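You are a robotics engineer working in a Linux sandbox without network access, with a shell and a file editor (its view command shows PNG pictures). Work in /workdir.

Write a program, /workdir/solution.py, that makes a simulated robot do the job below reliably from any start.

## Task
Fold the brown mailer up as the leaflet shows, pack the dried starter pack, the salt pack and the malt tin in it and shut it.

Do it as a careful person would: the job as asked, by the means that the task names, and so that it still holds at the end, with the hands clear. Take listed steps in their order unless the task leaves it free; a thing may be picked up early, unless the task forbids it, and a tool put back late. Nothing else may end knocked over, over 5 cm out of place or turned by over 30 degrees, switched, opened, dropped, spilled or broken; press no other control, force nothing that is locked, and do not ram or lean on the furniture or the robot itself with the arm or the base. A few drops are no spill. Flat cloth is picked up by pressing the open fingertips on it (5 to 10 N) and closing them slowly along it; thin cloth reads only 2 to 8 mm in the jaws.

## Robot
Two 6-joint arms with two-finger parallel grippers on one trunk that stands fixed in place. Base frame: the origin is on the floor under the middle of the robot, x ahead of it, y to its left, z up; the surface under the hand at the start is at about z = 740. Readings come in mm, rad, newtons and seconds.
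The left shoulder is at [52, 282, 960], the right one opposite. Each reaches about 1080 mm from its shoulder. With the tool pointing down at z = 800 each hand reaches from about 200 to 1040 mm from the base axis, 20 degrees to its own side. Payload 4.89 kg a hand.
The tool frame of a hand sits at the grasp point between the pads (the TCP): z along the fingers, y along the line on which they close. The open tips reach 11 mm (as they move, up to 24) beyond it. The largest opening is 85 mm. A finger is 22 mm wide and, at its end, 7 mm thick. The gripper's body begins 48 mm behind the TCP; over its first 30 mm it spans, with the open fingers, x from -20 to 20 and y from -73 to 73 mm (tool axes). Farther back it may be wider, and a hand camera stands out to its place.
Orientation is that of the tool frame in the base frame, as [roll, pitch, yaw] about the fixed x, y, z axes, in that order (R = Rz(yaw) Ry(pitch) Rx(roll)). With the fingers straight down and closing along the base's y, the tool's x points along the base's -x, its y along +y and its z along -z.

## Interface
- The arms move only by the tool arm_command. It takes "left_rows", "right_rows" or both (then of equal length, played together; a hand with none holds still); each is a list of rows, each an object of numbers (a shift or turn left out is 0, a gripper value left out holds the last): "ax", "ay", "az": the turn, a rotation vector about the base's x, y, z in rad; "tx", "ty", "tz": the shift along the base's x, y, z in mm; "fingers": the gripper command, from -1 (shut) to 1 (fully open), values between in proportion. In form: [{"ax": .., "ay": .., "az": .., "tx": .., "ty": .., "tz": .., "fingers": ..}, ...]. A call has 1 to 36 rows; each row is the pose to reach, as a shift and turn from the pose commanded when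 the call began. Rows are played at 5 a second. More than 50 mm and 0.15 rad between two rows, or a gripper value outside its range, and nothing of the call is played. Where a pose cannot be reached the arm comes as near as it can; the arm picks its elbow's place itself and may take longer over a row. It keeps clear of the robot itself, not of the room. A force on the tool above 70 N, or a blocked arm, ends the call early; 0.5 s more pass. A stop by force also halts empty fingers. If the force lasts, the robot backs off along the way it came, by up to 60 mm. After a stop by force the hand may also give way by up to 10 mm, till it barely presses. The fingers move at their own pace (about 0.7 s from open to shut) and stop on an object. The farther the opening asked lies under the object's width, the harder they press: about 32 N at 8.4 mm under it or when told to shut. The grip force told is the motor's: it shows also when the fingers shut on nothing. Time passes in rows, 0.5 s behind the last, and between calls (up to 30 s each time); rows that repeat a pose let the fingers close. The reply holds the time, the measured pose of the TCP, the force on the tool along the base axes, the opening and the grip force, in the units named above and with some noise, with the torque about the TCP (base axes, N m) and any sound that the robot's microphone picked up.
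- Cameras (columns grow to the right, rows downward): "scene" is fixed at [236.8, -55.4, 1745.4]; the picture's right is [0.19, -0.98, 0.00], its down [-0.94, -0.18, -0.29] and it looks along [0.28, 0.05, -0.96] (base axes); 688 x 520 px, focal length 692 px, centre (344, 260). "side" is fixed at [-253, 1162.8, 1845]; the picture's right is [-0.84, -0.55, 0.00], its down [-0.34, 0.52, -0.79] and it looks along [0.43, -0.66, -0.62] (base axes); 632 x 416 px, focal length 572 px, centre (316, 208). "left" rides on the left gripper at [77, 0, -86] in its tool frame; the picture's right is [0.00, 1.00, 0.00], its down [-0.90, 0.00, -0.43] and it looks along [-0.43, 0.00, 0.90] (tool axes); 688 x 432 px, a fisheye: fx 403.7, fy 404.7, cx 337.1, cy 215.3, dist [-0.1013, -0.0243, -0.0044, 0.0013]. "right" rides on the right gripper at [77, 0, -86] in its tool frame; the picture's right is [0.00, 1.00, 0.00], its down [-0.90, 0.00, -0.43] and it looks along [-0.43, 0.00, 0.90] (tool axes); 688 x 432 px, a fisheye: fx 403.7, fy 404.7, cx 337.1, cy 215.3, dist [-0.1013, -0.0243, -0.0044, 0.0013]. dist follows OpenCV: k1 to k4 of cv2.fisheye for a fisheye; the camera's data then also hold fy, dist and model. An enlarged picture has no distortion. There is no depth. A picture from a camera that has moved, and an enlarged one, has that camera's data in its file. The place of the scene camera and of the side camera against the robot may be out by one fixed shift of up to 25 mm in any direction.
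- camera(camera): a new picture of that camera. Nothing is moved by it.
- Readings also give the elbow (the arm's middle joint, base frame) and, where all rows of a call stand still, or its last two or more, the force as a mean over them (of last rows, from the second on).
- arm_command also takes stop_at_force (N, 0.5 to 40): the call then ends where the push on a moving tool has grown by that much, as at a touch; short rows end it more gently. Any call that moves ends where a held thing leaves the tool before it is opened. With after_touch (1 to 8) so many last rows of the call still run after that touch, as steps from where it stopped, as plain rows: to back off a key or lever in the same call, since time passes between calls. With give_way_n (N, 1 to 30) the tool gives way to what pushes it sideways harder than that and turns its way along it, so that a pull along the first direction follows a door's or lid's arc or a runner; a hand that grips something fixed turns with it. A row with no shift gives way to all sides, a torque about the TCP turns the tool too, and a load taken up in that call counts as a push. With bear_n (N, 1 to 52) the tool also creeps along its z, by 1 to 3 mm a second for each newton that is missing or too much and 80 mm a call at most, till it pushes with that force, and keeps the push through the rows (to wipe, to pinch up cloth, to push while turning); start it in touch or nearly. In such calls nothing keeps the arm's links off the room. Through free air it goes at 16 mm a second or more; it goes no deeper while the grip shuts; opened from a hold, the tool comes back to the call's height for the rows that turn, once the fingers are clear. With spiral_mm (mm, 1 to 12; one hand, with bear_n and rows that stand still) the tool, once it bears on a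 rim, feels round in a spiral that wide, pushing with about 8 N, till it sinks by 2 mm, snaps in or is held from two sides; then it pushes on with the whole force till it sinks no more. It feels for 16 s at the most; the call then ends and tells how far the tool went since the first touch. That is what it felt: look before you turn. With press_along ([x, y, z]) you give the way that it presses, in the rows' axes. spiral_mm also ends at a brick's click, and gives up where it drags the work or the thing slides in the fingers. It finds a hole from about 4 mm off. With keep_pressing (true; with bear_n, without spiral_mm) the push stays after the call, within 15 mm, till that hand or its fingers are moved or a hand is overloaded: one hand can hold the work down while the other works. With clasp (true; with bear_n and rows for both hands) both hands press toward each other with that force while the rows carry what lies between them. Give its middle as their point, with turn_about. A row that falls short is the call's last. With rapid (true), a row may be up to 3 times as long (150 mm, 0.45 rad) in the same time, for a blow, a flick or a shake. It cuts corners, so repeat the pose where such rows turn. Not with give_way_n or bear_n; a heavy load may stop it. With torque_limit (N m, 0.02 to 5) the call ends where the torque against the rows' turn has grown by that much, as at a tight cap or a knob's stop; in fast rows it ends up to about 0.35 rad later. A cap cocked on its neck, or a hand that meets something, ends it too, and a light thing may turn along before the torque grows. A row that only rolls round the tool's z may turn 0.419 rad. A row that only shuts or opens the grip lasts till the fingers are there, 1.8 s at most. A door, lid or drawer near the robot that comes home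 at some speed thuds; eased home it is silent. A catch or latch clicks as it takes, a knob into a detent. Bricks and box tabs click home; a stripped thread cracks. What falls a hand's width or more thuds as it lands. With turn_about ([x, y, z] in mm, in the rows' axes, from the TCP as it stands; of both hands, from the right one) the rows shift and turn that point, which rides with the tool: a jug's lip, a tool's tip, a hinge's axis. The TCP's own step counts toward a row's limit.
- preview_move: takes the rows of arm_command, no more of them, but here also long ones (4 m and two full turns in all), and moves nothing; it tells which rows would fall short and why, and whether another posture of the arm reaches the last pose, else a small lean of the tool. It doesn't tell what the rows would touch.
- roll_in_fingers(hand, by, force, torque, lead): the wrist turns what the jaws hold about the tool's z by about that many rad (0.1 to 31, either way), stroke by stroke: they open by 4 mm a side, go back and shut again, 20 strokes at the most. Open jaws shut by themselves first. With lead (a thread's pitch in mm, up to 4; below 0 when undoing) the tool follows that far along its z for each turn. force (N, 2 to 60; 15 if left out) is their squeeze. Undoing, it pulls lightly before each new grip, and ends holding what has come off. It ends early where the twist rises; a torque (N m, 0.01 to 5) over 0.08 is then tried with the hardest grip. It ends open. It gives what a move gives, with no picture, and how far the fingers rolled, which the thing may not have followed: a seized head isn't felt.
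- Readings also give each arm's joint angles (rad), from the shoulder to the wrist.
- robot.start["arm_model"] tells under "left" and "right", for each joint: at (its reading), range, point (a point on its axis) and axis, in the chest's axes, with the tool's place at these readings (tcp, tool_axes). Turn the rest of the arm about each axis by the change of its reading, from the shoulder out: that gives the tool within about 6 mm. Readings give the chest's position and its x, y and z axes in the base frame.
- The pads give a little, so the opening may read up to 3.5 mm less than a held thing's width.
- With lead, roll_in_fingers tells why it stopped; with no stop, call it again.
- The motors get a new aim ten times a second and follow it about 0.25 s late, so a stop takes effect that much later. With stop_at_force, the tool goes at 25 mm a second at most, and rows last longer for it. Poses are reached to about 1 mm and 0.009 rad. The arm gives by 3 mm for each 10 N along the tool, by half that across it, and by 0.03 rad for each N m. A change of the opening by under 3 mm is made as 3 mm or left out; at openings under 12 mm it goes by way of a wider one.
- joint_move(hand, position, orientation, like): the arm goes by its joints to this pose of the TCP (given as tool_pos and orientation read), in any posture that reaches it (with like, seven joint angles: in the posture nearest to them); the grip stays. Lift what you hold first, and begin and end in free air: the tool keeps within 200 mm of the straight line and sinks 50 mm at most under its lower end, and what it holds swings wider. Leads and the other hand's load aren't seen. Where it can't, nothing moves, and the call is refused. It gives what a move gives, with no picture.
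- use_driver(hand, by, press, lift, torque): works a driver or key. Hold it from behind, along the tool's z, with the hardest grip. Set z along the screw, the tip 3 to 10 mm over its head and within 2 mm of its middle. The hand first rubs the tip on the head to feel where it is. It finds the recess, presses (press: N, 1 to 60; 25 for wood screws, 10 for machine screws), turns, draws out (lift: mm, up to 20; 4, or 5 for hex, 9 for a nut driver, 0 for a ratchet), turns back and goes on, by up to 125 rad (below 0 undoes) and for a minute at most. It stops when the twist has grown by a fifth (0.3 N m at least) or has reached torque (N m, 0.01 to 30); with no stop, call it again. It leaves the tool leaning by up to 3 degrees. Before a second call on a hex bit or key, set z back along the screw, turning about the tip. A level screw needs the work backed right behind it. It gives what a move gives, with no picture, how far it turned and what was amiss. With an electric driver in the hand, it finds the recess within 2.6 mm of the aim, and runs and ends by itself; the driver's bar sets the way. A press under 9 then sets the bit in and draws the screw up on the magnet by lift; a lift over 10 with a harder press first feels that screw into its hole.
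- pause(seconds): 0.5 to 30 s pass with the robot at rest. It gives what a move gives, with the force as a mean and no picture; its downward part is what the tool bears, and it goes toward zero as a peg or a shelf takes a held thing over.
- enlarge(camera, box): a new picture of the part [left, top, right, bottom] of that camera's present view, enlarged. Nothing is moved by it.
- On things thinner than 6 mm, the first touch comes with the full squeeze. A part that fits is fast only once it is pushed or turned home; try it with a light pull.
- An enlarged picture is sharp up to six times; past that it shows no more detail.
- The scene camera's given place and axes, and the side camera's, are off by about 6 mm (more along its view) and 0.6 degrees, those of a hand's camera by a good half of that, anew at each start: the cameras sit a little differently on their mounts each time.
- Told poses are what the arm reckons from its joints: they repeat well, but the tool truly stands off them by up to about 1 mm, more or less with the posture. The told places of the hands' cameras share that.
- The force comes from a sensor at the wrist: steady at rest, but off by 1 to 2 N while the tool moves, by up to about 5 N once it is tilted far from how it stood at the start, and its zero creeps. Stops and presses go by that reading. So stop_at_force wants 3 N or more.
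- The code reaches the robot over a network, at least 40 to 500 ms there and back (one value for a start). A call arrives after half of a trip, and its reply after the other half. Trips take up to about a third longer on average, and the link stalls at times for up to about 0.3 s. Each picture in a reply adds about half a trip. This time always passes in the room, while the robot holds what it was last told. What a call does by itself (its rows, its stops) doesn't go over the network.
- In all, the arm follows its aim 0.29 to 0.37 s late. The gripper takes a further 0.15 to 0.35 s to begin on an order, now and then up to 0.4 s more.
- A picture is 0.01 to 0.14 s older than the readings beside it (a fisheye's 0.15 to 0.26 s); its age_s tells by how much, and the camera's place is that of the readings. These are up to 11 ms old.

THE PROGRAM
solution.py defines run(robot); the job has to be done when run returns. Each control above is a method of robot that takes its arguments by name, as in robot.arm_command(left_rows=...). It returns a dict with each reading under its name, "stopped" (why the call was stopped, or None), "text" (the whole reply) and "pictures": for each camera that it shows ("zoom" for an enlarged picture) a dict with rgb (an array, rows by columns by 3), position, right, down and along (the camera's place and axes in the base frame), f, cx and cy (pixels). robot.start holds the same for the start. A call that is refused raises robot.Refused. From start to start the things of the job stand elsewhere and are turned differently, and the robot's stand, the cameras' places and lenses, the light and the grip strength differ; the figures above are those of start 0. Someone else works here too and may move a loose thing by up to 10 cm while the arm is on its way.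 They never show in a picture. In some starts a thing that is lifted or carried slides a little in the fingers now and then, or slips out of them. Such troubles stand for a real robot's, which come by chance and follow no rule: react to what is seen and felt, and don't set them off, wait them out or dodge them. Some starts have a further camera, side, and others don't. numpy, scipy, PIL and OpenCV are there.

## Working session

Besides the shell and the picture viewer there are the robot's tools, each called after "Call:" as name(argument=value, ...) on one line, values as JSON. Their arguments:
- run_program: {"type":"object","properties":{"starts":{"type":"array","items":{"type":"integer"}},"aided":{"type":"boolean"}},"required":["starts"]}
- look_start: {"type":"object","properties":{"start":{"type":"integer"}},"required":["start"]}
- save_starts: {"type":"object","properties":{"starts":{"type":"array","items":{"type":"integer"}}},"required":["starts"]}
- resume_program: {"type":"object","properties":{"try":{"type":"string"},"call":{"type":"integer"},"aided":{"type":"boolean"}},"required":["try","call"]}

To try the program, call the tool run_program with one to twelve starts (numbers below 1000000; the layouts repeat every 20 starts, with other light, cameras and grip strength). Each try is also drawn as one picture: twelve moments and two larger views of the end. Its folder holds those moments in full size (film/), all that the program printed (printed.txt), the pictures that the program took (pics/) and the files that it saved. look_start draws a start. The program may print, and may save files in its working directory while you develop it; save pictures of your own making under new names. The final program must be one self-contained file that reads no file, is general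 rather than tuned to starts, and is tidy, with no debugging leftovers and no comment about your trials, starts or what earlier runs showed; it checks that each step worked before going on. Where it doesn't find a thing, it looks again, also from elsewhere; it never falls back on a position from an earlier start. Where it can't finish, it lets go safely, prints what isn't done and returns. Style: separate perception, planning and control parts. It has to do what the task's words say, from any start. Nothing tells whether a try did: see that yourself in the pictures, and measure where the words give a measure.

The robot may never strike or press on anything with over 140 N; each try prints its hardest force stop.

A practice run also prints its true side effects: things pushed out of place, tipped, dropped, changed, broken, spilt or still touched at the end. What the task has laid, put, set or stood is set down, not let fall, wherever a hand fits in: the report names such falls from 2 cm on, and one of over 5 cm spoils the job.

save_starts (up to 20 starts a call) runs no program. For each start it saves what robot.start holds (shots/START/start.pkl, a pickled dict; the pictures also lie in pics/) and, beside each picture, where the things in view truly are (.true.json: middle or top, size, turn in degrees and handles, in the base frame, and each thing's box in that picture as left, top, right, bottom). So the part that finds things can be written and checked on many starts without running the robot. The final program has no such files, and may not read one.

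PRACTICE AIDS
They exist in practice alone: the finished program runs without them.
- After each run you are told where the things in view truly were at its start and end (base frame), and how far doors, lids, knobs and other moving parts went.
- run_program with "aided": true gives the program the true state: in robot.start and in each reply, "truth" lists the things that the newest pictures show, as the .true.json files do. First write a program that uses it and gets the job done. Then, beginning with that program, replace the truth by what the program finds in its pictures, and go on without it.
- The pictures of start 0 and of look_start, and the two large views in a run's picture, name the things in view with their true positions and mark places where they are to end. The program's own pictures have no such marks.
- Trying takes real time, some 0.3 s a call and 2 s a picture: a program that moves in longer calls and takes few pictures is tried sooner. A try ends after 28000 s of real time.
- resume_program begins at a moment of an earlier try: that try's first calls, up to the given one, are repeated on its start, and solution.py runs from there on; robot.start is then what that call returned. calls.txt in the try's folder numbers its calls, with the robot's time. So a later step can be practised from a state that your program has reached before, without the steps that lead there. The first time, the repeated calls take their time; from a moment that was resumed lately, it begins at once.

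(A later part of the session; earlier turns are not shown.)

```bash
cd /workdir; cat src/c_plan.py src/d_control.py
```

```text
def aside_pose(hand):
    s = SIDE[hand]
    return Frame.level(430, 0, TABLE, -90) * Frame((s * 660, 0, 300), stance(s * U - 0.3 * V))


def park_pose(hand, box):
    s = SIDE[hand]
    return Frame.level(*box.origin, -90) * tip_at(vec(s * 250, -10, 180), stance(s * U - 0.3 * V, s * 36))


def wall_pinch(u, camera, lean, angle):
    """The tool pose that pinches the front wall when that stands at `angle`."""
    foot, spin = vec(0, -HALF_DEPTH, CARD / 2), turn(U, 90 - angle)
    return Frame(foot - spin @ foot, spin) * tip_at(vec(u, -HALF_DEPTH, 36), stance(camera, lean), CARD)


def patch(u_first, u_last, v_first, v_last):
    return np.array([(u_first, v_first, 0), (u_last, v_first, 0), (u_last, v_last, 0), (u_first, v_last, 0)], float)


BLANK_MIDDLE = vec(0, 77, 0)
PRISING, HOLDING_SPOT = stance(-V, 0, 3), vec(0, 20, CARD)

# For each stage: the x and y within which both arms reach all round the mailer, and the room that the hands need there.
STATIONS = {
    "walls": ((300, 480), (140, 340), [patch(-200, 30, 200, 300)]),
    "sides": ((400, 500), (140, 380), [patch(-280, 280, -80, 30), patch(-150, 150, 0, 160)]),
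    "lid": ((430, 500), (160, 240), [patch(-160, 160, -130, 150)]),
}


class Planner:
    """Chooses poses and routes from the arms' reach and the map of the table."""

    def __init__(self, arms):
        self.arms, self.table = arms, None

    def viewpoints(self, hand, box):
        """Poses from which this hand's camera sees the whole blank, from two sides."""
        middle, arm = box.world(BLANK_MIDDLE), self.arms[hand]
        home = unit((arm.points[0] - middle) * (1, 1, 0))
        poses = [Frame(middle + 30 * home + 67 * way + UP * 310, stance(way)) for way in (turn(UP, a) @ home for a in (-75, 75))]
        return [pose for pose in poses if arm.follow([pose])]

    def _room_behind(self, capsules):
        """How far an arm keeps from the leaflet, which leans away from it."""
        ends, radii = np.vstack(capsules[:2]), np.tile(capsules[2], 2)
        return np.min(self.table.back + np.minimum(0.4 * (ends[:, 2] - TABLE), 150) - ends[:, 0] - radii)

    def prise(self, box):
        """Which hand lifts the front wall, where along its edge, and how the other hand leans as it holds the base."""
        options = []
        for lifter, u in product(SIDE, (28, -28, 60, -60)):
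            arm, holder = self.arms[lifter], self.arms[OTHER[lifter]]
            path = [box * tip_at(vec(u, v, z), PRISING) for v, z in ((-131, 110), (-131, 0), (-40, 45))]
            lifting = [arm.capsules(joints) for joints in arm.follow(path)]
            if len(lifting) < len(path):
                continue
            for azimuth, side in product(range(10, 180, 20), (1, -1)):
                lean = vec(cos(azimuth), sin(azimuth), 0)
                axes = turn(np.cross(UP, lean), 30) @ stance(side * lean)
                reached = holder.follow([box * tip_at(HOLDING_SPOT + UP * z, axes) for z in (90, 0)])
                if len(reached) == 2:
                    holding = holder.capsules(reached[-1])
                    apart = min(gaps(holding, each).min() for each in lifting)
                    behind = min(map(self._room_behind, [holding, *lifting]))
                    options.append((min(apart, 65) + 2 * min(behind, 15) - abs(u) / 10 + side, lifter, u, axes))
        if not options:
            raise Trouble("the blank is out of reach")
        return max(options, key=lambda option: option[0])[1:]

    def _costs(self, outlines, yaw, pivot):
        """For each cell of the map, how bad it is to have the mailer's point `pivot` there."""
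        table, spin = self.table, turn(UP, yaw)
        shapes = [((each - pivot) @ spin.T)[:, 1::-1] / table.CELL for each in outlines]
        half = int(np.abs(np.vstack(shapes)).max()) + 1
        room = cv2.erode(table.clearance, paint([each + half for each in shapes], (2 * half + 1,) * 2), borderType=cv2.BORDER_REPLICATE)
        support = table.SPOTS[..., 0] - (spin @ pivot)[0] - table.edge
        return (np.maximum(24 - room, 0) ** 2 + np.maximum(80 - support, 0) ** 2) / 50

    def station(self, stage, box, outlines):
        """Where the mailer is to lie for a stage of the work."""
        (x_low, x_high), (y_low, y_high), room = STATIONS[stage]
        x, y = self.table.SPOTS[..., 0], self.table.SPOTS[..., 1]
        costs = self._costs(outlines + room, -90, np.zeros(3)) + np.hypot(x - (x_low + x_high) / 2, y - (y_low + y_high) / 2) / 200
        costs[(x < x_low) | (x > x_high) | (y < y_low) | (y > y_high)] = np.inf
        return Frame.level(*self.table.SPOTS.reshape(-1, 3)[np.argmin(costs)], -90)

    def route(self, box, goal, outlines):
        """Frames through which the mailer slides and turns to the goal, keeping off all else and on the table."""
        if np.linalg.norm(goal.origin - box.origin) < 12 and abs(wrap(goal.yaw - box.yaw)) < 3:
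            return []
        outlines = outlines + [patch(-90, 90, -125, 0)]
        corners = np.vstack(outlines)
        pivot = vec(0, (corners[:, 1].min() + corners[:, 1].max()) / 2, 0)
        yaws, part = np.arange(0, 360, 10), np.s_[10:-20:2, 50:-30:2]
        spots = self.table.SPOTS[part]
        costs = 1 + np.array([self._costs(outlines, yaw, pivot)[part] for yaw in yaws])
        nodes = np.arange(costs.size).reshape(costs.shape)
        links = []
        for k, i, j in product((0, 1), (-1, 0, 1), (-1, 0, 1)):
            here = nodes[:, 1:-1, 1:-1].ravel()
            there = np.roll(nodes, (k, i, j), (0, 1, 2))[:, 1:-1, 1:-1].ravel()
            if (k, i, j) > (0, 0, 0):
                links.append((np.linalg.norm((2 * k, i, j)) * (costs.flat[here] + costs.flat[there]), here, there))
        lengths, heres, theres = map(np.concatenate, zip(*links))

        def node(frame):
            nearest = np.argmin(np.linalg.norm(spots - frame.world(pivot), axis=-1))
            return nodes[int(round(frame.yaw / 10)) % len(yaws)].flat[nearest]

        graph = sparse.csr_matrix((lengths, (heres, theres)), (costs.size,) * 2)
        onward = dijkstra(graph, directed=False, indices=node(goal), return_predecessors=True)[1]
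        frames, at = [], onward[node(box)]
        while at >= 0 and at != node(goal):
            k, i, j = np.unravel_index(at, costs.shape)
            frames.append(Frame.level(*(spots[i, j] - turn(UP, yaws[k]) @ pivot), yaws[k]))
            at = onward[at]
        return frames + [goal]

    def slide(self, box, route):
        """The hand and pinch that take the blank farthest along a route, and that part of the route."""
        options = []
        for hand, side in product(("right", "left"), (1, -1)):
            pinch = wall_pinch(side * 28, side * U, 0, 86)
            reached = self.arms[hand].follow([box * pinch.moved(UP * 100)] + [frame * pinch for frame in [box, *route]])
            options.append((hand, pinch, route[:max(0, len(reached) - 2)]))
        hand, pinch, part = max(options, key=lambda option: len(option[2]))
        if not part:
            raise Trouble("neither hand can slide the blank")
        return hand, pinch, part

    def grasp(self, name, thing, grip):
        """Of the ways to take a thing with the tool at `grip` in its frame, the handiest for the right arm."""
        arm = self.arms["right"]
        for spin in sorted(range(0, 360, 180 if THINGS[name][1] else 30), key=lambda a: abs(wrap(thing.yaw + a + 90))):
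            pose = thing * Frame.level(0, 0, 0, spin) * grip
            if len(arm.follow([pose.moved(UP * 110), pose])) == 2:
                return pose
        raise Trouble(f"the {name} is out of reach")

# ======================================================================================
# Control: moving the two hands
# ======================================================================================

class Hands:
    """Turns paths of tool poses into the robot's rows and keeps the latest readings."""

    def __init__(self, robot):
        self.robot, self.reply = robot, robot.start
        self.arms = {hand: Arm(robot.start, hand) for hand in SIDE}
        self.aim = {hand: self.pose(hand) for hand in SIDE}
        self.clicks = 0

    def pose(self, hand):
        axes = Rotation.from_euler("xyz", self.reply[hand + "_orientation"]).as_matrix()
        return Frame(self.reply[hand + "_tool_pos"], axes)

    def force(self, hand):
        return np.array(self.reply[hand + "_force"], float)

    def opening(self, hand):
        return float(self.reply[hand + "_gripper_width"])

    def wait(self, seconds):
        self.reply = self.robot.pause(seconds=seconds)

    def _steps(self, hand, path, step):
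        """Cuts a path of poses, or (pose, opening) pairs, into steps that one row can make."""
        here, steps = self.aim[hand], []
        for stop in path:
            there, opening = stop if isinstance(stop, tuple) else (stop, None)
            shift = there.origin - here.origin
            spin = Rotation.from_matrix(there.axes @ here.axes.T).as_rotvec()
            count = max(1, int(np.ceil(max(np.linalg.norm(shift) / step, np.linalg.norm(spin) / 0.145) - 1e-6)))
            for part in np.arange(1, count + 1) / count:
                axes = Rotation.from_rotvec(spin * part).as_matrix() @ here.axes
                steps.append((Frame(here.origin + shift * part, axes), opening))
            here = there
        return steps

    def _row(self, hand, pose, opening):
        start = self.aim[hand]
        spin = Rotation.from_matrix(pose.axes @ start.axes.T).as_rotvec()
        row = dict(zip(("tx", "ty", "tz", "ax", "ay", "az"), map(float, np.r_[pose.origin - start.origin, spin])))
        if opening is not None:
            row["fingers"] = float(np.clip(opening / 42.5 - 1, -1, 1))
        return row

    def play(self, paths, step=48.0, **options):
        """Moves the hands along their paths together; returns why it stopped early, or None."""
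        steps = {hand: self._steps(hand, path, step) for hand, path in paths.items()}
        first, count = 0, max(map(len, steps.values()))
        while first < count:
            part = {hand: [each[min(i, len(each) - 1)] for i in range(first, min(first + 36, count))]
                    for hand, each in steps.items()}
            rows = {hand + "_rows": [self._row(hand, *each) for each in part[hand]] for hand in part}
            self.reply = self.robot.arm_command(**rows, **options)
            self.clicks += "click" in self.reply["text"]
            stopped = self.reply["stopped"]
            if not stopped:
                self.aim.update({hand: part[hand][-1][0] for hand in part})
                first += 36
                continue
            self.aim = {hand: self.pose(hand) for hand in SIDE}
            if "left the tool" not in stopped:
                return stopped
            first += int(re.search(r"row (\d+)", stopped).group(1)) - 1
            rest = {hand: each[min(first, len(each) - 1):] for hand, each in steps.items()}
            return self.play(rest, step, **options)
        return None

    def move(self, hand, path, step=48.0):
        stopped = self.play({hand: path}, step)
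        if stopped:
            raise Trouble(f"the {hand} hand was stopped: {stopped}")

    def travel(self, hand, path, step=48.0):
        """A move that ends in free air, where the reading of the pose can be taken as the aim."""
        self.move(hand, path, step)
        miss = np.linalg.norm(self.pose(hand).origin - self.aim[hand].origin)
        self.aim[hand] = self.pose(hand)
        if miss > 8:
            raise Trouble(f"the {hand} hand fell {miss:.0f} mm short")

    def swing(self, hand, pose, opening=None):
        """Travels straight to a pose, the wrist turning the way round that its joints allow."""
        path = self.arms[hand].transit(np.array(self.reply[hand + "_joint angles"])[Arm.JOINTS], self.aim[hand], pose)
        self.travel(hand, [(each, opening) for each in path])

    def press(self, hand, touch, force):
        """Goes down past the pose `touch`, where the hand meets something, until it bears `force`."""
        along = touch.axes[:, 2]
        give = -0.18 * UP - 0.13 * along * along[2]  # mm for each N; the arm is softer along the tool
        free = self.force(hand)[2]
        pose = touch.moved(give * force)
        self.move(hand, [touch.moved(UP * 2), pose], step=12)
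        for _ in range(3):
            missing = force - (self.force(hand)[2] - free)
            if abs(missing) < max(1.2, 0.2 * force):
                break
            pose = pose.moved(give * missing)
            self.move(hand, [pose])
        return pose

    def grip(self, hand, opening):
        self.move(hand, [(self.aim[hand], opening)] * 6)
        return self.opening(hand)
```

```bash
cd /workdir; cat src/e_skills.py
```

```text
def panel_point(hinge, out, angle, radius):
    """A point on the outer face of a panel that has swung up by `angle`."""
    return (hinge + UP * CARD / 2 + radius * (out * cos(angle) + UP * sin(angle))
            + CARD / 2 * (out * sin(angle) - UP * cos(angle)))


def finger_at(point, toward, axes, opening, behind=0.0):
    """The tool pose with the tip of the finger on the side `toward` at `point`, `behind` its pad's face."""
    across = unit(axes[:, 1] * (axes[:, 1] @ toward))
    return tip_at(point - across * (opening / 2 + behind), axes, opening)


class Folder:
    """The motions that fold and fill the mailer. Their poses are in the mailer's frame, `box`."""

    def __init__(self, hands):
        self.hands, self.box = hands, None
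        self.doing = dict.fromkeys(SIDE, "waiting")
        self.way_out = {}
        self.taken_from = None

    # --- coming and going ---

    def _placed(self, hand, path):
        if self.doing[hand] not in ("pinching", "pressing"):
            self.doing[hand] = "moving"
        return [(self.box * p[0], p[1]) if isinstance(p, tuple) else self.box * p for p in path]

    def move(self, hand, path, step=48.0):
        self.hands.move(hand, self._placed(hand, path), step)

    def travel(self, hand, path, step=48.0):
        self.hands.travel(hand, self._placed(hand, path), step)

    def here(self, hand):
        return self.box.inverse() * self.hands.aim[hand]

    def swing(self, hand, pose, opening=None):
        self.hands.swing(hand, self._placed(hand, [pose])[0], opening)

    def aside(self, hand):
        """Takes a hand out of the scene camera's view and of the other arm's way."""
        if self.doing[hand] != "aside":
            self.hands.swing(hand, aside_pose(hand))
            self.doing[hand] = "aside"

    def park(self, hand, before=()):
        """Takes a hand to its side of the mailer, where its camera looks at that."""
        if before:
            self.travel(hand, before)
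        if self.doing[hand] != "parked":
            self.hands.swing(hand, park_pose(hand, self.box))
            self.doing[hand] = "parked"

    def release(self, hand, opening=32):
        """Lets go of the mailer and draws the hand clear of it."""
        eased = self.box.inverse() * self.hands.pose(hand)
        if self.doing[hand] == "pinching":
            self.move(hand, [(eased, opening)] * 4)
        elif self.doing[hand] == "pressing" and self.hands.opening(hand) > 20:
            self.move(hand, [(eased, 85)] * 3)
        way = self.way_out.pop(hand, [-eased.axes[:, 2] * far for far in (8, 90)])
        self.doing[hand] = "moving"
        self.travel(hand, [eased.moved(shift) for shift in way])

    def let_go(self, hand):
        if self.doing[hand] not in ("waiting", "aside", "parked"):
            self.release(hand)
        self.park(hand)

    def clear(self):
        """Puts down what is held and takes both hands away, wherever they were stopped."""
        if self.taken_from is not None:
            self.put_back()
        for hand in sorted(SIDE, key=lambda each: self.doing[each] != "moving"):
            if self.doing[hand] not in ("waiting", "aside", "parked") and self.hands.pose(hand).origin[2] < TABLE + 250:
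                self.release(hand)
                self.travel(hand, [self.here(hand).moved(UP * max(0, 240 - self.here(hand).origin[2]))])
            self.aside(hand)

    # --- holding ---

    def hold_down(self, hand, point, axes, opening=0, force=28):
        touch = tip_against(point, -UP, axes, opening)
        self.swing(hand, touch.moved(UP * 70).drawn_back(30), opening)
        self.travel(hand, [touch.moved(UP * 10)], step=30)
        self.doing[hand] = "pressing"
        self.hands.press(hand, self.box * touch, force)

    def hold_side(self, hand):
        s = SIDE[hand]
        self.hold_down(hand, vec(s * 178, 0, CARD), stance(s * U, s * 22), 70, 24)

    def pinch(self, hand):
        self.doing[hand] = "pinching"
        if not 1.2 < self.hands.grip(hand, 0) < 6:
            raise Trouble(f"the {hand} hand did not get hold of the card")

    def hold_front(self, hand, gap=50):
        if self.doing[hand] == "pinching":
            return
        s = SIDE[hand]
        pinch = wall_pinch(s * 45, s * U, s * 17, 88)
        self.swing(hand, pinch.drawn_back(100), gap)
        self.travel(hand, [pinch], step=30)
        self.pinch(hand)
        self.hands.press(hand, self.hands.aim[hand], 5)

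    def hold_under_flap(self, hand):
        """Pinches the front wall from the front, as the folded flap and wing bar the way from above."""
        if self.doing[hand] == "pinching":
            return
        s = SIDE[hand]
        pinch, way = wall_pinch(s * 24, s * U, 0, 88), [UP * 36, vec(0, -55, 40), vec(s * 50, -80, 110)]
        self.swing(hand, pinch.moved(way[-1]), 30)
        self.travel(hand, [pinch.moved(shift) for shift in way[1::-1]] + [pinch], step=30)
        self.way_out[hand] = way
        self.pinch(hand)
        self.hands.press(hand, self.hands.aim[hand], 5)

    def hold_back(self, hand, slack):
        """Pinches the top of the lid and stands the back wall, which leans at `slack`, upright by it."""
        s = SIDE[hand]

        def pose(wall, lid):
            crease = vec(s * 45, HALF_DEPTH, CARD / 2) + WALL * vec(0, cos(wall), sin(wall))
            return Frame(crease, turn(U, wall + lid - 90)) * tip_at(vec(0, 0, 93), stance(s * U, s * 10), CARD)

        above = pose(slack, 1).drawn_back(100)
        self.swing(hand, above.moved(vec(s * 60, -110, 0)), 80)
        self.travel(hand, [above, pose(slack, 1)], step=35)
        self.pinch(hand)
        self.move(hand, [pose(a, np.interp(a, (slack - 1, 91), (1, 3))) for a in sweep(slack, 91, 4)])
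        self.hands.press(hand, self.hands.aim[hand], 5)

    def back_stop(self):
        """Sets the left fingertips behind the box, so that it can't slide away from the other hand."""
        stop = tip_against(vec(0, HALF_DEPTH + CARD / 2, 26), -V, stance(-V, 0, 66))
        self.park("left")
        self.swing("left", stop.drawn_back(150).moved(UP * 30), 0)
        self.travel("left", [stop.drawn_back(50), stop.moved(V * 6)], step=30)
        self.doing["left"] = "pressing"
        self.way_out["left"] = [V * 8, V * 8 - stop.axes[:, 2] * 150 + UP * 30]
        self.move("left", [stop.moved(-V)])

    def carry(self, hand, route):
        """Slides the mailer, which this hand pinches, through the frames of a route."""
        if route:
            pinch = self.here(hand)
            self.hands.move(hand, [frame * pinch.moved(UP * 2) for frame in [self.box, *route]] + [route[-1] * pinch], step=25)
            self.box = route[-1]

    # --- front and back wall ---

    def prise_front_wall(self, hand, u, squeeze):
        """Presses the fingertips against the flat wall's edge, carries it up by friction, then pushes it on."""
        hinge = vec(u, -HALF_DEPTH, 0)
        pose = lambda a, r: tip_against(panel_point(hinge, -V, a, r), V, PRISING)
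        beside = pose(0, WALL + 7)
        self.swing(hand, beside.moved(UP * 110), 0)
        self.travel(hand, [beside.moved(UP * 10)], step=30)
        free = self.hands.force(hand) @ self.box.axes[:, 1]
        down = self.box.inverse() * self.hands.press(hand, self.box * beside, 2.0)
        advance = 9.0
        while True:
            self.move(hand, [down.moved(V * advance)] * 2, step=4)
            missing = squeeze + self.hands.force(hand) @ self.box.axes[:, 1] - free
            if missing < 2:
                break
            advance += min(missing / 3.0, 4.0)
            if advance > 28:
                raise Trouble("the front wall's edge was not felt")
        interference = squeeze / 3.5
        hinge = hinge + V * (advance - 7 - interference)
        path = [pose(a, WALL - interference) for a in np.r_[sweep(3, 24, 3), sweep(29, 44, 5)]]
        self.move(hand, path + [pose(42, WALL), pose(36, WALL + 6), pose(12, WALL + 8)])
        low = lambda a: pose(a, WALL).moved(-UP * np.interp(a, (4, 24, 90), (0, 18, 13)))
        self.move(hand, [low(a) for a in sweep(8, 88, 8)] + [pose(a, 48) for a in sweep(96, 115, 8)])
        back = [pose(a, 48) for a in sweep(115, 90, 13)] + [low(a) for a in (76, 60, 44)]
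        self.travel(hand, back + [low(44).moved(vec(0, -15, 90))])

    def slide(self, hand, pinch, route):
        """Takes the blank by its half-raised front wall and slides it along a route."""
        wide = pinch.moved(vec(0, -10, -2))
        self.swing(hand, wide.moved(UP * 100), 72)
        self.travel(hand, [wide], step=30)
        self.pinch(hand)
        self.box = self.box * Frame(wide.origin - pinch.origin + UP * 2, np.eye(3))
        self.carry(hand, route)
        self.release(hand, 72)

    def fold_front_wall(self, top):
        """Bends the front wall far over, as it springs back a good part of the way."""
        pose = lambda a: wall_pinch(45, U, 17, a)
        self.hold_front("right", 66)
        sunk = UP * (self.here("right").origin[2] - pose(88).origin[2])
        self.move("right", [pose(a).moved(sunk) for a in sweep(88, top, 6)])
        self.hands.wait(20)
        self.move("right", [pose(a).moved(sunk) for a in sweep(top, 88, 8)])

    def scoop(self, hand, point, axes, pivot, heel, pitch):
        """Slides the shut fingers under a flat panel while the other hand tips the mailer up by its front wall."""
        holder, under = OTHER[hand], tip_at(point, axes)
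        outside = under.moved(-unit(axes[:, 2] * vec(1, 1, 0)) * 60)
        level, about = self.here(holder), vec(SIDE[holder] * pivot, -HALF_DEPTH, 0)
        spin = turn(V, SIDE[holder] * heel) @ turn(U, pitch)
        self.move(holder, [Frame(about + spin @ (level.origin - about), spin @ level.axes)], step=15)
        try:
            self.swing(hand, outside.moved(UP * 60), 0)
            self.travel(hand, [outside, under], step=40)
        finally:
            self.move(holder, [level], step=15)

    def fold_back_wall(self, top):
        """Swings back wall, lid and flap up together, and far over."""
        hinge, axes = vec(-54, HALF_DEPTH, 0), turn(UP, -12) @ stance(U, -60)
        pose = lambda a: tip_against(panel_point(hinge, V, a, 184), -V * sin(a) + UP * cos(a), axes)
        self.hold_front("right")
        self.scoop("left", vec(-54, 238, 13), axes, 200, 15, 16)
        self.release("right", 44)
        self.hold_down("right", vec(0, 2, CARD), stance(-V, 12, -16))
        self.move("left", [pose(a) for a in np.r_[sweep(12, 96, 7), sweep(84, 36, 12)]])
        self.release("right")
        self.hold_side("right")
        self.move("left", [pose(a) for a in sweep(44, top, 8)])
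        self.hands.wait(20)
        back = [pose(a) for a in sweep(top, 60, 13)]
        self.park("left", back + [back[-1].moved(vec(-150, 0, 20))])
        self.let_go("right")

    # --- ears and wings ---

    def _fold_in(self, hand, hinge, end, radius, lean, lean_back, top, slack):
        """Swings an ear or wing round its upright crease; `end` is 1 at the back and -1 at the front."""
        s, foot, spin = SIDE[hand], vec(0, end * HALF_DEPTH, CARD / 2), turn(U, -end * slack)
        wall = Frame(foot - spin @ foot, spin)

        def pose(a):
            along, push = vec(s * cos(a), -end * sin(a), 0), vec(-s * sin(a), -end * cos(a), 0)
            axes = turn(UP, s * end * np.interp(a, (0, 50, 120), (8, 0, -lean_back))) @ stance(-V, s * lean)
            return wall * tip_against(hinge + radius * along - push * CARD / 2, push, axes)

        self.travel(hand, [(pose(-28).drawn_back(90), 0), pose(-28)])
        self.move(hand, [pose(a) for a in sweep(-15, top, 14)])
        self.hands.wait(3)
        self.travel(hand, [pose(a) for a in sweep(top, 55, 22)] + [pose(55).drawn_back(80)])

    def fold_ear(self, hand, end):
        hinge = vec(SIDE[hand] * EAR_HINGE, end * HALF_DEPTH, 22)
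        self._fold_in(hand, hinge, end, 37, 58, 24 if end > 0 else 12, 160, 8 if end > 0 else 2)

    def fold_wing(self, hand, top):
        self._fold_in(hand, vec(SIDE[hand] * WING_HINGE, HALF_DEPTH + 2, 104), 1, 39, 62, 18, top, 0)

    # --- side walls ---

    def raise_side(self, hand):
        s = SIDE[hand]
        hinge, out, axes = vec(s * HALF_LENGTH, -26, 0), s * U, stance(-s * U, s * 60)
        pose = lambda a: tip_against(panel_point(hinge, out, a, 104), -out * sin(a) + UP * cos(a), axes)
        self.scoop(hand, hinge + out * 104 + UP * 13, axes, 120, 12, 4)
        self.move(hand, [pose(a) for a in sweep(18, 98, 10)] + [pose(98)] * 3)
        self.park(hand, [pose(a) for a in sweep(98, 50, 16)] + [pose(50).moved(out * 80)])

    def roll(self, hand, raised, bent):
        """Stands the outer wall up and rolls the inner one over the ears, from the angles at which they rest."""
        s, gap = SIDE[hand], 52.0

        def pose(outer, top):
            """The inner fingertip on the inner wall; it keeps its place there, as sliding would curl the finger."""
            way = lambda a: vec(s * cos(a), 0, sin(a))
            touch = (vec(s * HALF_LENGTH, -4, CARD / 2) + WALL * way(outer) + 7 * way(outer + min(top, 90))
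                     + 37 * way(outer + top) + CARD / 2 * way(outer + top - 90))
            axes = stance(-V, s * np.interp(outer + top, (90, 180, 244), (32, 22, 0)), -10)
            return finger_at(touch, -s * U, axes, gap, np.interp(outer + top, (130, 190), (PAD_THICKNESS, 0)))

        start = pose(raised - 11, bent)
        self.travel(hand, [(start.moved(vec(s * 55, 0, 40)), gap), start.moved(vec(s * 40, 0, 0))])
        path = [pose(a, bent) for a in sweep(raised, 90, 8)] + [pose(90, a) for a in sweep(bent + 10, 154, 8)]
        self.move(hand, path, step=9)
        self.doing[hand] = "pinching"

    def seat(self, hand):
        """Squeezes the doubled wall and works it down until its tab clicks into the slot."""
        pinch = tip_at(vec(SIDE[hand] * 90, -4, 24), stance(-V, 0, -10), 10)
        clicks = self.hands.clicks
        for depth in (15, 18, 21):
            self.move(hand, [(pinch, 0)] * 12)
            for _ in range(2):
                if self.hands.opening(hand) > 11.5:
                    self.hands.grip(hand, 26)
                    self.hands.grip(hand, 0)
            self.move(hand, [pinch.moved(-UP * depth)] * 2, step=3)
            loose = [(pinch.moved(-UP * 4), 14)] * 6 + [(pinch.moved(-UP * 4), 10.7)] * 6
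            self.move(hand, loose + [pinch.moved(-UP * 9)] * 3 + [(pinch.moved(-UP * 4), 26)] * 4)
            if self.hands.clicks > clicks:
                self.move(hand, [(pinch, 0)] * 6)
                return
        raise Trouble(f"the {hand} tab did not click into its slot")

    # --- packing, with the right hand ---

    def hover(self, pose):
        self.swing("right", self.box.inverse() * pose, 85)
        self.hands.wait(0.5)

    def holds(self, width):
        return abs(self.hands.opening("right") - width) < 3.6

    def pick(self, grasp, width):
        """Takes a thing across its width; `grasp` is the tool's pose in the base frame."""
        self.hands.swing("right", grasp.moved(UP * 40), width + 22)
        self.hands.move("right", [grasp], step=20)
        self.hands.grip("right", width - 6)
        if not self.holds(width):
            self.hands.grip("right", width + 22)
            raise Trouble("the thing was not where the fingers closed")
        self.taken_from = grasp
        self.hands.travel("right", [grasp.moved(UP * 45)], step=30)

    def put_back(self):
        grasp, self.taken_from = self.taken_from, None
        here = self.hands.aim["right"]
        self.hands.travel("right", [here.moved(UP * max(0, TABLE + 110 - here.origin[2]))])
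        self.hands.swing("right", grasp.moved(UP * 60))
        self.hands.play({"right": [grasp]}, stop_at_force=6)
        self.hands.grip("right", self.hands.opening("right") + 20)

    def put(self, down, width):
        """Carries the held thing over the right wall and sets it down with the tool at `down`."""
        beside = Frame(vec(215, -15, down.origin[2] + 42), down.axes)
        self.swing("right", beside)
        for path in ([beside.moved(vec(-45, 0, 40)), down.moved(vec(0, -5, 80))], [down.moved(UP * 26)], []):
            if not self.holds(width):
                self.taken_from = None
                raise Trouble("the thing slipped out of the fingers")
            if path:
                self.travel("right", path, step=35)
        self.hands.play({"right": [self.box * down] * 2}, stop_at_force=6)
        self.hands.grip("right", width + 5)
        self.taken_from = None
        self.move("right", [down.moved(UP * 26)], step=15)

    def shove(self, first, last, axes):
        """Pushes a thing's face along the floor of the box with the shut fingers."""
        way = unit(last - first)
        pose = lambda p: tip_against(p + UP * 15, way, axes)
        self.move("right", [(self.here("right"), 0)] * 4 + [pose(first - way * 8).moved(UP * 22), pose(first - way * 8)], step=15)
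        self.move("right", [pose(last)] * 2, step=6)
        self.move("right", [pose(last - way * 6), pose(last - way * 6).moved(UP * 24)], step=15)

    def leave_box(self):
        up = self.here("right").moved(vec(0, -8, 60))
        self.park("right", [up, up.moved(vec(150, -30, 20))])

    # --- the lid ---

    def fold_flap(self):
        """Creases the flap only so far that it still springs against the front wall and holds the lid."""
        crease, gap = vec(-62, HALF_DEPTH + 2, CARD / 2 + WALL + LID), 9.0
        pose = lambda a: tip_at(crease + turn(U, a) @ vec(0, 0, 33), turn(U, a) @ np.column_stack([UP, -V, U]), gap)
        self.travel("left", [(Frame(vec(-230, 0, 190), stance(-V, -60)), 40), pose(0).drawn_back(110), pose(0)])
        self.hands.grip("left", gap)
        self.move("left", [pose(a) for a in np.r_[sweep(0, 108, 8), sweep(108, 48, 8)]])
        self.hands.grip("left", 34)
        self.park("left", [pose(48).drawn_back(110)])

    def tuck_in(self):
        """Brings the lid down with the flap bent so far that it passes behind the front wall."""
        hinge, gap = vec(10, HALF_DEPTH, CARD / 2 + WALL), 44.0

        def pose(lid, flap):
            """The front finger's tip on the flap while the rear finger's lies on the lid."""
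            lid_axes, flap_axes = turn(U, lid), turn(U, lid + flap)
            crease = hinge + lid_axes @ vec(0, 0, LID)
            on_flap = crease + flap_axes @ vec(0, CARD / 2, 32)
            inward, down = lid_axes @ V, lid_axes @ -UP
            depth = CARD / 2 - (on_flap - crease) @ inward
            on_lid = on_flap + inward * depth + down * np.sqrt(gap ** 2 - depth ** 2)
            across = unit(on_lid - on_flap)
            return tip_at((on_lid + on_flap) / 2, np.column_stack([U, -across, np.cross(U, -across)]), gap)

        start = finger_at(hinge + vec(0, -27, 145), -V, stance(U), gap)
        self.swing("right", start.moved(vec(0, -150, 50)), gap)
        self.travel("right", [start.moved(UP * 30)])
        free = self.hands.force("right")[2]
        self.move("right", [start, start.moved(vec(0, -4, -30)), start.moved(vec(0, -18, -50)), pose(32, 108), pose(40, 114)], step=12)
        for bend in (117, 125, 133):
            self.move("right", [pose(46, bend), pose(51, bend)], step=8)
            self.move("right", [pose(a, bend - 0.3 * (a - 56)) for a in sweep(54, 66, 2)] + [pose(66, bend - 3)] * 2)
            if self.hands.force("right")[2] - free < 7:
                break
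        else:
            raise Trouble("the flap did not go in")
        self.move("right", [on_lid(66.5, *each) for each in zip(np.linspace(-21, -6, 9), np.linspace(48, 80, 9))])

    def press_lid(self, first):
        """Presses the lid shut from the angle `first` with one finger, and holds it so for a while."""
        self.move("right", [on_lid(first)] * 2 + [on_lid(a) for a in sweep(first + 3, 94, 3)])
        self.hands.wait(10)
        self.park("right", [(on_lid(94)[0].moved(UP * z), 85) for z in (3, 8, 80)])


def on_lid(angle, lean=-6, opening=80):
    """The tool pose, with its opening, in which the rear fingertip lies on the lid."""
    point = vec(10, HALF_DEPTH, CARD / 2 + WALL) + turn(U, angle) @ vec(0, CARD / 2, 58)
    return finger_at(point, V, stance(U, 0, lean), opening), opening
```

```bash
cd /workdir; cat src/f_job.py src/x_dev.py
```

```text
# ======================================================================================
# The job: each step is done, looked at and, if need be, done again
# ======================================================================================

# For each thing: the hand's lean, the grip's place along it and below its top, where in the box it is
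# set down, and how far it is then pushed toward its side wall to leave room for the last one.
PACKING = {
    "malt tin": dict(lean=20, along=0, depth=11, u=22, v=21, push=31),
    "dried starter pack": dict(lean=7, along=0, depth=11, u=-22, v=-2, push=-28),
    "salt pack": dict(lean=6, along=-11, depth=9, u=5, v=2, push=0),
}
TRIES = 3


class Job:
    def __init__(self, robot):
        self.hands, self.eyes = Hands(robot), Eyes(robot)
        self.folder, self.planner = Folder(self.hands), Planner(self.hands.arms)
        self.places = {}
        self.station = None
        self.steps = [
            ("finding the blank and the things", self.survey),
            ("raising the front and back walls", self.fold_walls),
            ("folding in the ears", self.fold_ears),
            ("raising the outer side walls", self.raise_sides),
            ("locking the side walls", self.lock_sides),
            ("packing the three things", self.pack_all),
            ("folding the lid's flap and wings", self.fold_lid),
            ("shutting the lid", self.shut),
        ]

    def do(self):
        while self.steps:
            self.steps[0][1]()
            self.steps.pop(0)
        self.folder.clear()

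    # --- looking and trying again ---

    @property
    def box(self):
        return self.folder.box

    def angle(self, crease):
        return self.eyes.tracker.angle(crease)

    def shape(self):
        return mailer_faces(self.eyes.tracker.state[Tracker.ANGLES])[::2]

    def look(self, *creases):
        cameras = [hand for hand in SIDE if self.folder.doing[hand] == "parked"]
        self.folder.box = self.eyes.measure_mailer(self.box, cameras, creases)

    def look_afresh(self, *creases):
        """Clears the hands away and finds the mailer again, wherever it now lies."""
        self.folder.clear()
        try:
            self.look(*creases)
        except Trouble:
            self.folder.box = self.eyes.seek_mailer()
            self.look(*creases)

    def attempt(self, action, done, creases=()):
        """Repeats an action, which is told the number of its try, until it is seen to be done."""
        for count in range(TRIES):
            try:
                action(count)
                if done():
                    return
                reason = "it did not come out as it should"
            except Trouble as trouble:
                reason = str(trouble)
            print(f"{self.steps[0][0]}: {reason}")
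            self.look_afresh(*creases)
        raise Trouble(reason)

    def fold(self, action, *wanted):
        """Attempts an action after which each crease of the (crease, usual angle, least angle) given has to stand."""
        creases = [crease for crease, _, _ in wanted]
        done = lambda: all(self.angle(crease) >= least for crease, _, least in wanted)

        def act(count):
            action(count)
            for crease, usual, _ in wanted:
                self.eyes.tracker.expect(crease, usual, 5.0)
            self.look(*creases)

        self.attempt(act, done, creases)

    def hold(self, hand, under_flap=False):
        """Has this hand hold the mailer at its station by the front wall, and the other one wait beside it."""
        folder = self.folder
        folder.let_go(OTHER[hand])
        if folder.doing[hand] != "pinching":
            folder.let_go(hand)
            self.look("front")
            (folder.hold_under_flap if under_flap else folder.hold_front)(hand)
            self.eyes.tracker.expect("front", 88, 2.0)
            self.look()
        route = self.planner.route(self.box, self.station, self.shape())
        if route:
            folder.aside(OTHER[hand])
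            folder.carry(hand, route)
            folder.park(OTHER[hand])
            self.look()

    def choose_station(self, stage):
        self.station = self.planner.station(stage, self.box, self.shape())

    # --- the steps ---

    def survey(self):
        for count in range(TRIES):
            try:
                return self.gauge()
            except Trouble as trouble:
                reason = str(trouble)
                print(f"{self.steps[0][0]}: {reason}")
        raise Trouble(reason)

    def gauge(self):
        """Looks at the blank with all cameras, to learn how these sit, and maps the table."""
        eyes, folder = self.eyes, self.folder
        eyes.tracker = Tracker()
        folder.clear()
        folder.box = rough = eyes.seek_mailer()
        first = True
        for hand in SIDE:
            for pose in self.planner.viewpoints(hand, rough):
                folder.swing(hand, rough.inverse() * pose)
                self.hands.wait(0.5)
                eyes.gauge_hand(hand, rough, first)
                first = False
            folder.aside(hand)
        again = eyes.seek_mailer()
        if first or np.linalg.norm(again.origin - rough.origin) > 9 or abs(wrap(again.yaw - rough.yaw)) > 4:
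            raise Trouble("the blank was moved")
        eyes.gauge_scene(again)
        folder.box = eyes.tracker.frame
        self.map_table()

    def map_table(self):
        """With both hands aside: where the things lie and where the table is free."""
        views = [self.eyes.view(camera) for camera in CAMERAS]
        self.places = {name: self.eyes.seek_thing(name) for name in self.places or THINGS}
        things = [each[0].world(thing_outline(name, 0)) for name, each in self.places.items() if each]
        self.planner.table = TableMap(views, self.eyes.tracker.outlines(), things)

    def fold_walls(self):
        folder = self.folder

        def prise(count):
            planned = self.box
            lifter, u, axes = self.planner.prise(planned)
            folder.hold_down(OTHER[lifter], HOLDING_SPOT, axes, 0, 42 + 3 * count)
            self.look()
            if np.linalg.norm(self.box.origin - planned.origin) > 15:
                raise Trouble("the blank was moved")
            folder.prise_front_wall(lifter, u, 19 + 2 * count)
            folder.clear()

        def slide(count):
            self.map_table()
            self.choose_station("walls")
            for _ in range(3):
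                if not self.at_station():
                    folder.slide(*self.planner.slide(self.box, self.planner.route(self.box, self.station, self.shape())))
                    self.look_afresh("front")

        def front(count):
            folder.let_go("left")
            folder.fold_front_wall(142 + 4 * count)

        def back(count):
            folder.fold_back_wall(145 + 5 * count)

        self.fold(prise, ("front", 58, 35))
        self.attempt(slide, self.at_station, ["front"])
        self.fold(front, ("front", 88, 70))
        self.fold(back, ("back", 78, 62), ("front", 84, 66))

    def at_station(self):
        return np.linalg.norm(self.box.origin - self.station.origin) < 25 and abs(wrap(self.box.yaw - self.station.yaw)) < 6

    def fold_ears(self):
        self.choose_station("sides")
        for hand in SIDE:
            def ears(count):
                self.hold(OTHER[hand])
                self.folder.fold_ear(hand, 1)
                self.folder.fold_ear(hand, -1)
                self.folder.park(hand)

            self.fold(ears, (f"{hand} back ear", 88, 60), (f"{hand} front ear", 88, 60))

    def raise_sides(self):
        for hand in ("right", "left"):
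            def side(count):
                self.hold(OTHER[hand])
                self.folder.raise_side(hand)

            self.fold(side, (f"{hand} outer", 45, 28))

    def lock_sides(self):
        folder, tracker = self.folder, self.eyes.tracker
        for hand in ("right", "left"):
            creases = [f"{hand} {name}" for name in ("outer", "top", "inner")]

            def lock(count):
                folder.let_go(hand)
                if folder.doing[OTHER[hand]] != "pinching":
                    folder.let_go(OTHER[hand])
                    self.look("back")
                    folder.hold_back(OTHER[hand], min(self.angle("back"), 90))
                bent = self.angle(creases[1]) + self.angle(creases[2])
                folder.roll(hand, self.angle(creases[0]), bent if bent > 20 else 0)
                folder.seat(hand)
                folder.let_go(OTHER[hand])
                for crease in [*creases, "front", "back", f"{hand} front ear", f"{hand} back ear"]:
                    tracker.expect(crease, 90, 2.0)

            if hand == "right":
                folder.let_go("right")
            self.fold(lock, *zip(creases, (90, 89, 91), (80, 60, 60)))
            tracker.locked |= {*creases, "front", "back"}
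        folder.let_go("left")

    def pack_all(self):
        for name in PACKING:
            self.pack(name, **PACKING[name])
        self.places = {}

    def find_thing(self, name, grip):
        """The thing's exact place, from close by; where it isn't as last seen, the whole table is searched."""
        for searched in (False, True):
            if searched:
                self.folder.clear()
                self.eyes.view("scene")
                self.places[name] = self.eyes.seek_thing(name)
            for place in self.places[name][:3 if searched else 1]:
                for _ in range(3):
                    self.folder.hover(self.planner.grasp(name, place, grip).moved(UP * 100))
                    near, place = place, self.eyes.measure_thing(name, place)
                    if place is None:
                        break
                    if np.linalg.norm(place.origin - near.origin) < 25:
                        self.places[name] = [place]
                        return place
        raise Trouble(f"the {name} was not found")

    def pack(self, name, lean, along, depth, u, v, push):
        folder, width, axes = self.folder, THINGS[name][0], stance(-V, 0, -lean)
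        grip = tip_at(vec(0, along, THING_HEIGHT - depth), axes, width)
        inside = lambda: self.eyes.sees_inside(name, self.box)

        def stow(count):
            if count and inside():
                return
            folder.pick(self.planner.grasp(name, self.find_thing(name, grip), grip), width)
            self.look()
            folder.put(grip.moved(vec(u, v, CARD)), width)
            if push:
                face = vec(u - np.sign(push) * width / 2, v + along, 0)
                folder.shove(face, face + U * push, axes)
            folder.leave_box()

        self.attempt(stow, inside)

    def fold_lid(self):
        folder = self.folder
        folder.clear()
        self.planner.table = TableMap([self.eyes.view(camera) for camera in CAMERAS], self.eyes.tracker.outlines(), [])
        self.choose_station("lid")

        def flap(count):
            self.hold("right")
            folder.fold_flap()

        self.fold(flap, ("flap", 46, 25))
        for hand in SIDE:
            def wing(count):
                self.hold(OTHER[hand], under_flap=True)
                folder.fold_wing(hand, 166 + 5 * count)
                folder.park(hand)

            self.fold(wing, (f"{hand} wing", 93, 84))

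    def shut(self):
        folder = self.folder
        self.station = Frame.level(*self.station.origin, 0)

        def close(count):
            if self.angle("lid") < 20:
                if not self.at_station():
                    self.hold("left", under_flap=True)
                    folder.clear()
                    self.look()
                folder.back_stop()
                self.look()
                folder.tuck_in()
                folder.press_lid(66.5)
            elif self.angle("flap") > 80 and self.angle("lid") > 60:
                folder.swing("right", on_lid(self.angle("lid"))[0].moved(UP * 60), 80)
                folder.press_lid(self.angle("lid") - 6)
            else:
                raise Trouble("the flap lies outside the front wall")
            folder.let_go("left")

        self.fold(close, ("lid", 91, 85), ("flap", 88, 75))


def run(robot):
    job = Job(robot)
    try:
        job.do()
        print("The mailer is folded, packed and shut.")
    except (Trouble, robot.Refused) as trouble:
        print(f"Stopped: {trouble}. Not done: {'; '.join(name for name, _ in job.steps) or 'clearing the hands'}.")
        try:
            job.folder.clear()
        except (Trouble, robot.Refused) as trouble:
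            print(f"The hands could not be taken clear: {trouble}.")


# ---------------- development only ----------------
import pickle, traceback
np.set_printoptions(precision=1, suppress=True, linewidth=250)
def short(n): return ''.join(w[0] for w in n.split()) if n!='lid' else n
PIV={'back wall':(0,51.6),'front wall':(0,-51.6),'left outer wall':(-93.4,0),'right outer wall':(93.4,0)}
MINE={'fw':'front','bw':'back','lid':'lid','tf':'flap',**{h[0]+k:f'{h} {n}' for h in SIDE for k,n in dict(be='back ear',fe='front ear',lw='wing',ow='outer',wt='top',iw='inner').items()}}
class Spy:
    def __init__(s,robot):
        s.r=robot; s.T={}; s.n=0; s.t=0; s.f=open('log.txt','w'); s.ang={}; s.saved=[]; s.job=None; s.pics=[]
    def say(s,*a): print('%4d t%3.0f'%(s.n,s.t),*a,file=s.f,flush=True)
    def __getattr__(s,n):
        f=getattr(s.r,n)
        if n in('start','Refused'): return f
        def g(**k):
            s.n+=1; r=f(**k); s.t=r.get('time',s.t); now={t['name'].replace('brown mailer ',''):t for t in r.get('truth',[])}
            s.T={**s.T,**now} if n in('camera','enlarge') else now
            if n in('camera','enlarge'): s.pics.append(s.n); s.saved.append(dict(n=s.n,cam=k['camera'],truth=now,state=s.job.eyes.tracker.state.copy()))
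            else:
                x=' | '.join(l for l in r['text'].split('\n') if l.strip() and not l.startswith(('time','left_','right_','chest','left joints allow','right joints allow')))
                if x or r['stopped']: s.say('    >',(x or r['stopped'])[:230])
            return r
        return g
    def fit(s):
        T=s.T; A=[];B=[]
        for k,p in PIV.items():
            if k in T and 'pivot' in T[k]: A.append(p); B.append(T[k]['pivot'][:2])
        if 'brown mailer' in T:
            m=T['brown mailer']
            for e in(-1,0,1): A.append((e*60,0)); B.append(np.array(m['centre'][:2])+e*60*vec(cos(m['yaw']),sin(m['yaw'])))
        if len(A)<2: return None
        A=np.array(A,float);B=np.array(B,float); a,b=(A-A.mean(0))@[1,1j],(B-B.mean(0))@[1,1j]; z=np.sum(b*a.conj()); z/=abs(z); c=B.mean(0)@[1,1j]-z*(A.mean(0)@[1,1j])
        return Frame.level(c.real,c.imag,740,np.degrees(np.angle(z)))
    def state(s,est=False):
        j=s.job; f=s.fit(); now={short(k):round(v['now']) for k,v in s.T.items() if 'now' in v and short(k) in MINE}; out=[]
        ch={k:v for k,v in now.items() if abs(v-s.ang.get(k,0))>=3}; s.ang.update(ch)
        if f and j.box: d=f.local(j.box.origin); out.append('err(%.1f %.1f %.1f)'%(d[0],d[1],wrap(j.box.yaw-f.yaw)))
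        m=s.T.get('brown mailer',{})
        if m and m.get('tilt',0)>2: out.append('tilt%.0f'%m['tilt'])
        out+=['%s=%d'%x for x in ch.items()]
        if est: out+=['[%s~%d/%d]'%(k,j.angle(MINE[k]),v) for k,v in now.items() if abs(j.angle(MINE[k])-v)>5]
        else: out+=['%s%s w%.1f'%(k[0].upper(),j.hands.force(k)@j.box.axes,j.hands.opening(k)) for k in SIDE if j.box and j.folder.doing[k] in('pinching','pressing')]
        return ' '.join(out)
    def watch(s,job):
        s.job=job
        def wrapup(o,name,after):
            f=getattr(o,name)
            def g(*a,**k):
                try: r=f(*a,**k)
                except Trouble as e: s.say('!!',name,e,s.state()); raise
                after(name,a,r); return r
            setattr(o,name,g)
        fr=lambda f:f and '%.0f %.0f %.0f'%(*f.origin[:2],f.yaw)
        for n in 'hold_down hold_front hold_under_flap hold_back back_stop carry prise_front_wall slide fold_front_wall scoop fold_back_wall fold_ear fold_wing raise_side roll seat pick put shove fold_flap tuck_in press_lid put_back'.split():
            wrapup(job.folder,n,lambda n,a,r:s.say(' ',n,a[0] if a and isinstance(a[0],str) else '',s.state(),'w%.1f'%job.hands.opening('right') if n=='pick' else ''))
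        upd=Tracker.update
        def update(k,v): s.L=0; s.L=upd(k,v); return s.L
        Tracker.update=update
        wrapup(job,'look',lambda n,a,r:s.say('look',fr(job.box),'L%d'%s.L,s.state(True)))
        wrapup(job,'gauge',lambda n,a,r:s.say('gauged',fr(job.box),s.state(True),job.eyes.tracker.state[22:].reshape(3,6).round(1).tolist()))
        wrapup(job,'map_table',lambda n,a,r:(s.say('map edge %.0f back %.0f'%(job.planner.table.edge.mean(),job.planner.table.back),{k[:4]:[fr(x) for x in v] for k,v in job.places.items()}),pickle.dump(dict(vars(job.planner.table)),open('map%d.pkl'%s.n,'wb'))))
        wrapup(job.planner,'station',lambda n,a,r:s.say('station',a[0],fr(r)))
        wrapup(job.planner,'prise',lambda n,a,r:s.say('plan',r[0],r[1],r[2][:,2]*10))
        wrapup(job.planner,'slide',lambda n,a,r:s.say('plan slide',r[0],len(r[2]),'of',len(a[1]),fr(r[2][-1])))
        def thing(n,a,r):
            t=s.T.get(a[0]); s.say('thing',a[0][:4],fr(r),t and r and 'err %s %.0f'%((r.origin-t['centre'])[:2],wrap(r.yaw+90-t['yaw'],180)))
        wrapup(job.eyes,'measure_thing',thing)
        wrapup(job.eyes,'sees_inside',lambda n,a,r:s.say('inside',a[0][:4],r,[(k[:4],(s.fit() or job.box).local(s.T[k]['centre']),round(s.T[k].get('tilt',0))) for k in THINGS if k in s.T]))
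        best=Matches.best
        def b(m):
            r=best(m); s.scores.append('%.2f'%r[1]); return r
        s.scores=[]; Matches.best=b; say=s.say
        def say2(*a): say(*a,'sc '+','.join(s.scores[-9:]) if s.scores else ''); s.scores.clear()
        s.say=say2
_run,_Job=run,Job
def run(robot):
    global Job
    spy=Spy(robot)
    def Job(r): j=_Job(r); spy.watch(j); globals().get('tweak',lambda *a:0)(j,spy); return j
    try: _run(spy)
    except Exception: traceback.print_exc(); spy.say(traceback.format_exc())
    finally: pickle.dump(spy.saved,open('saved.pkl','wb')); spy.say('end',spy.state(True))
```

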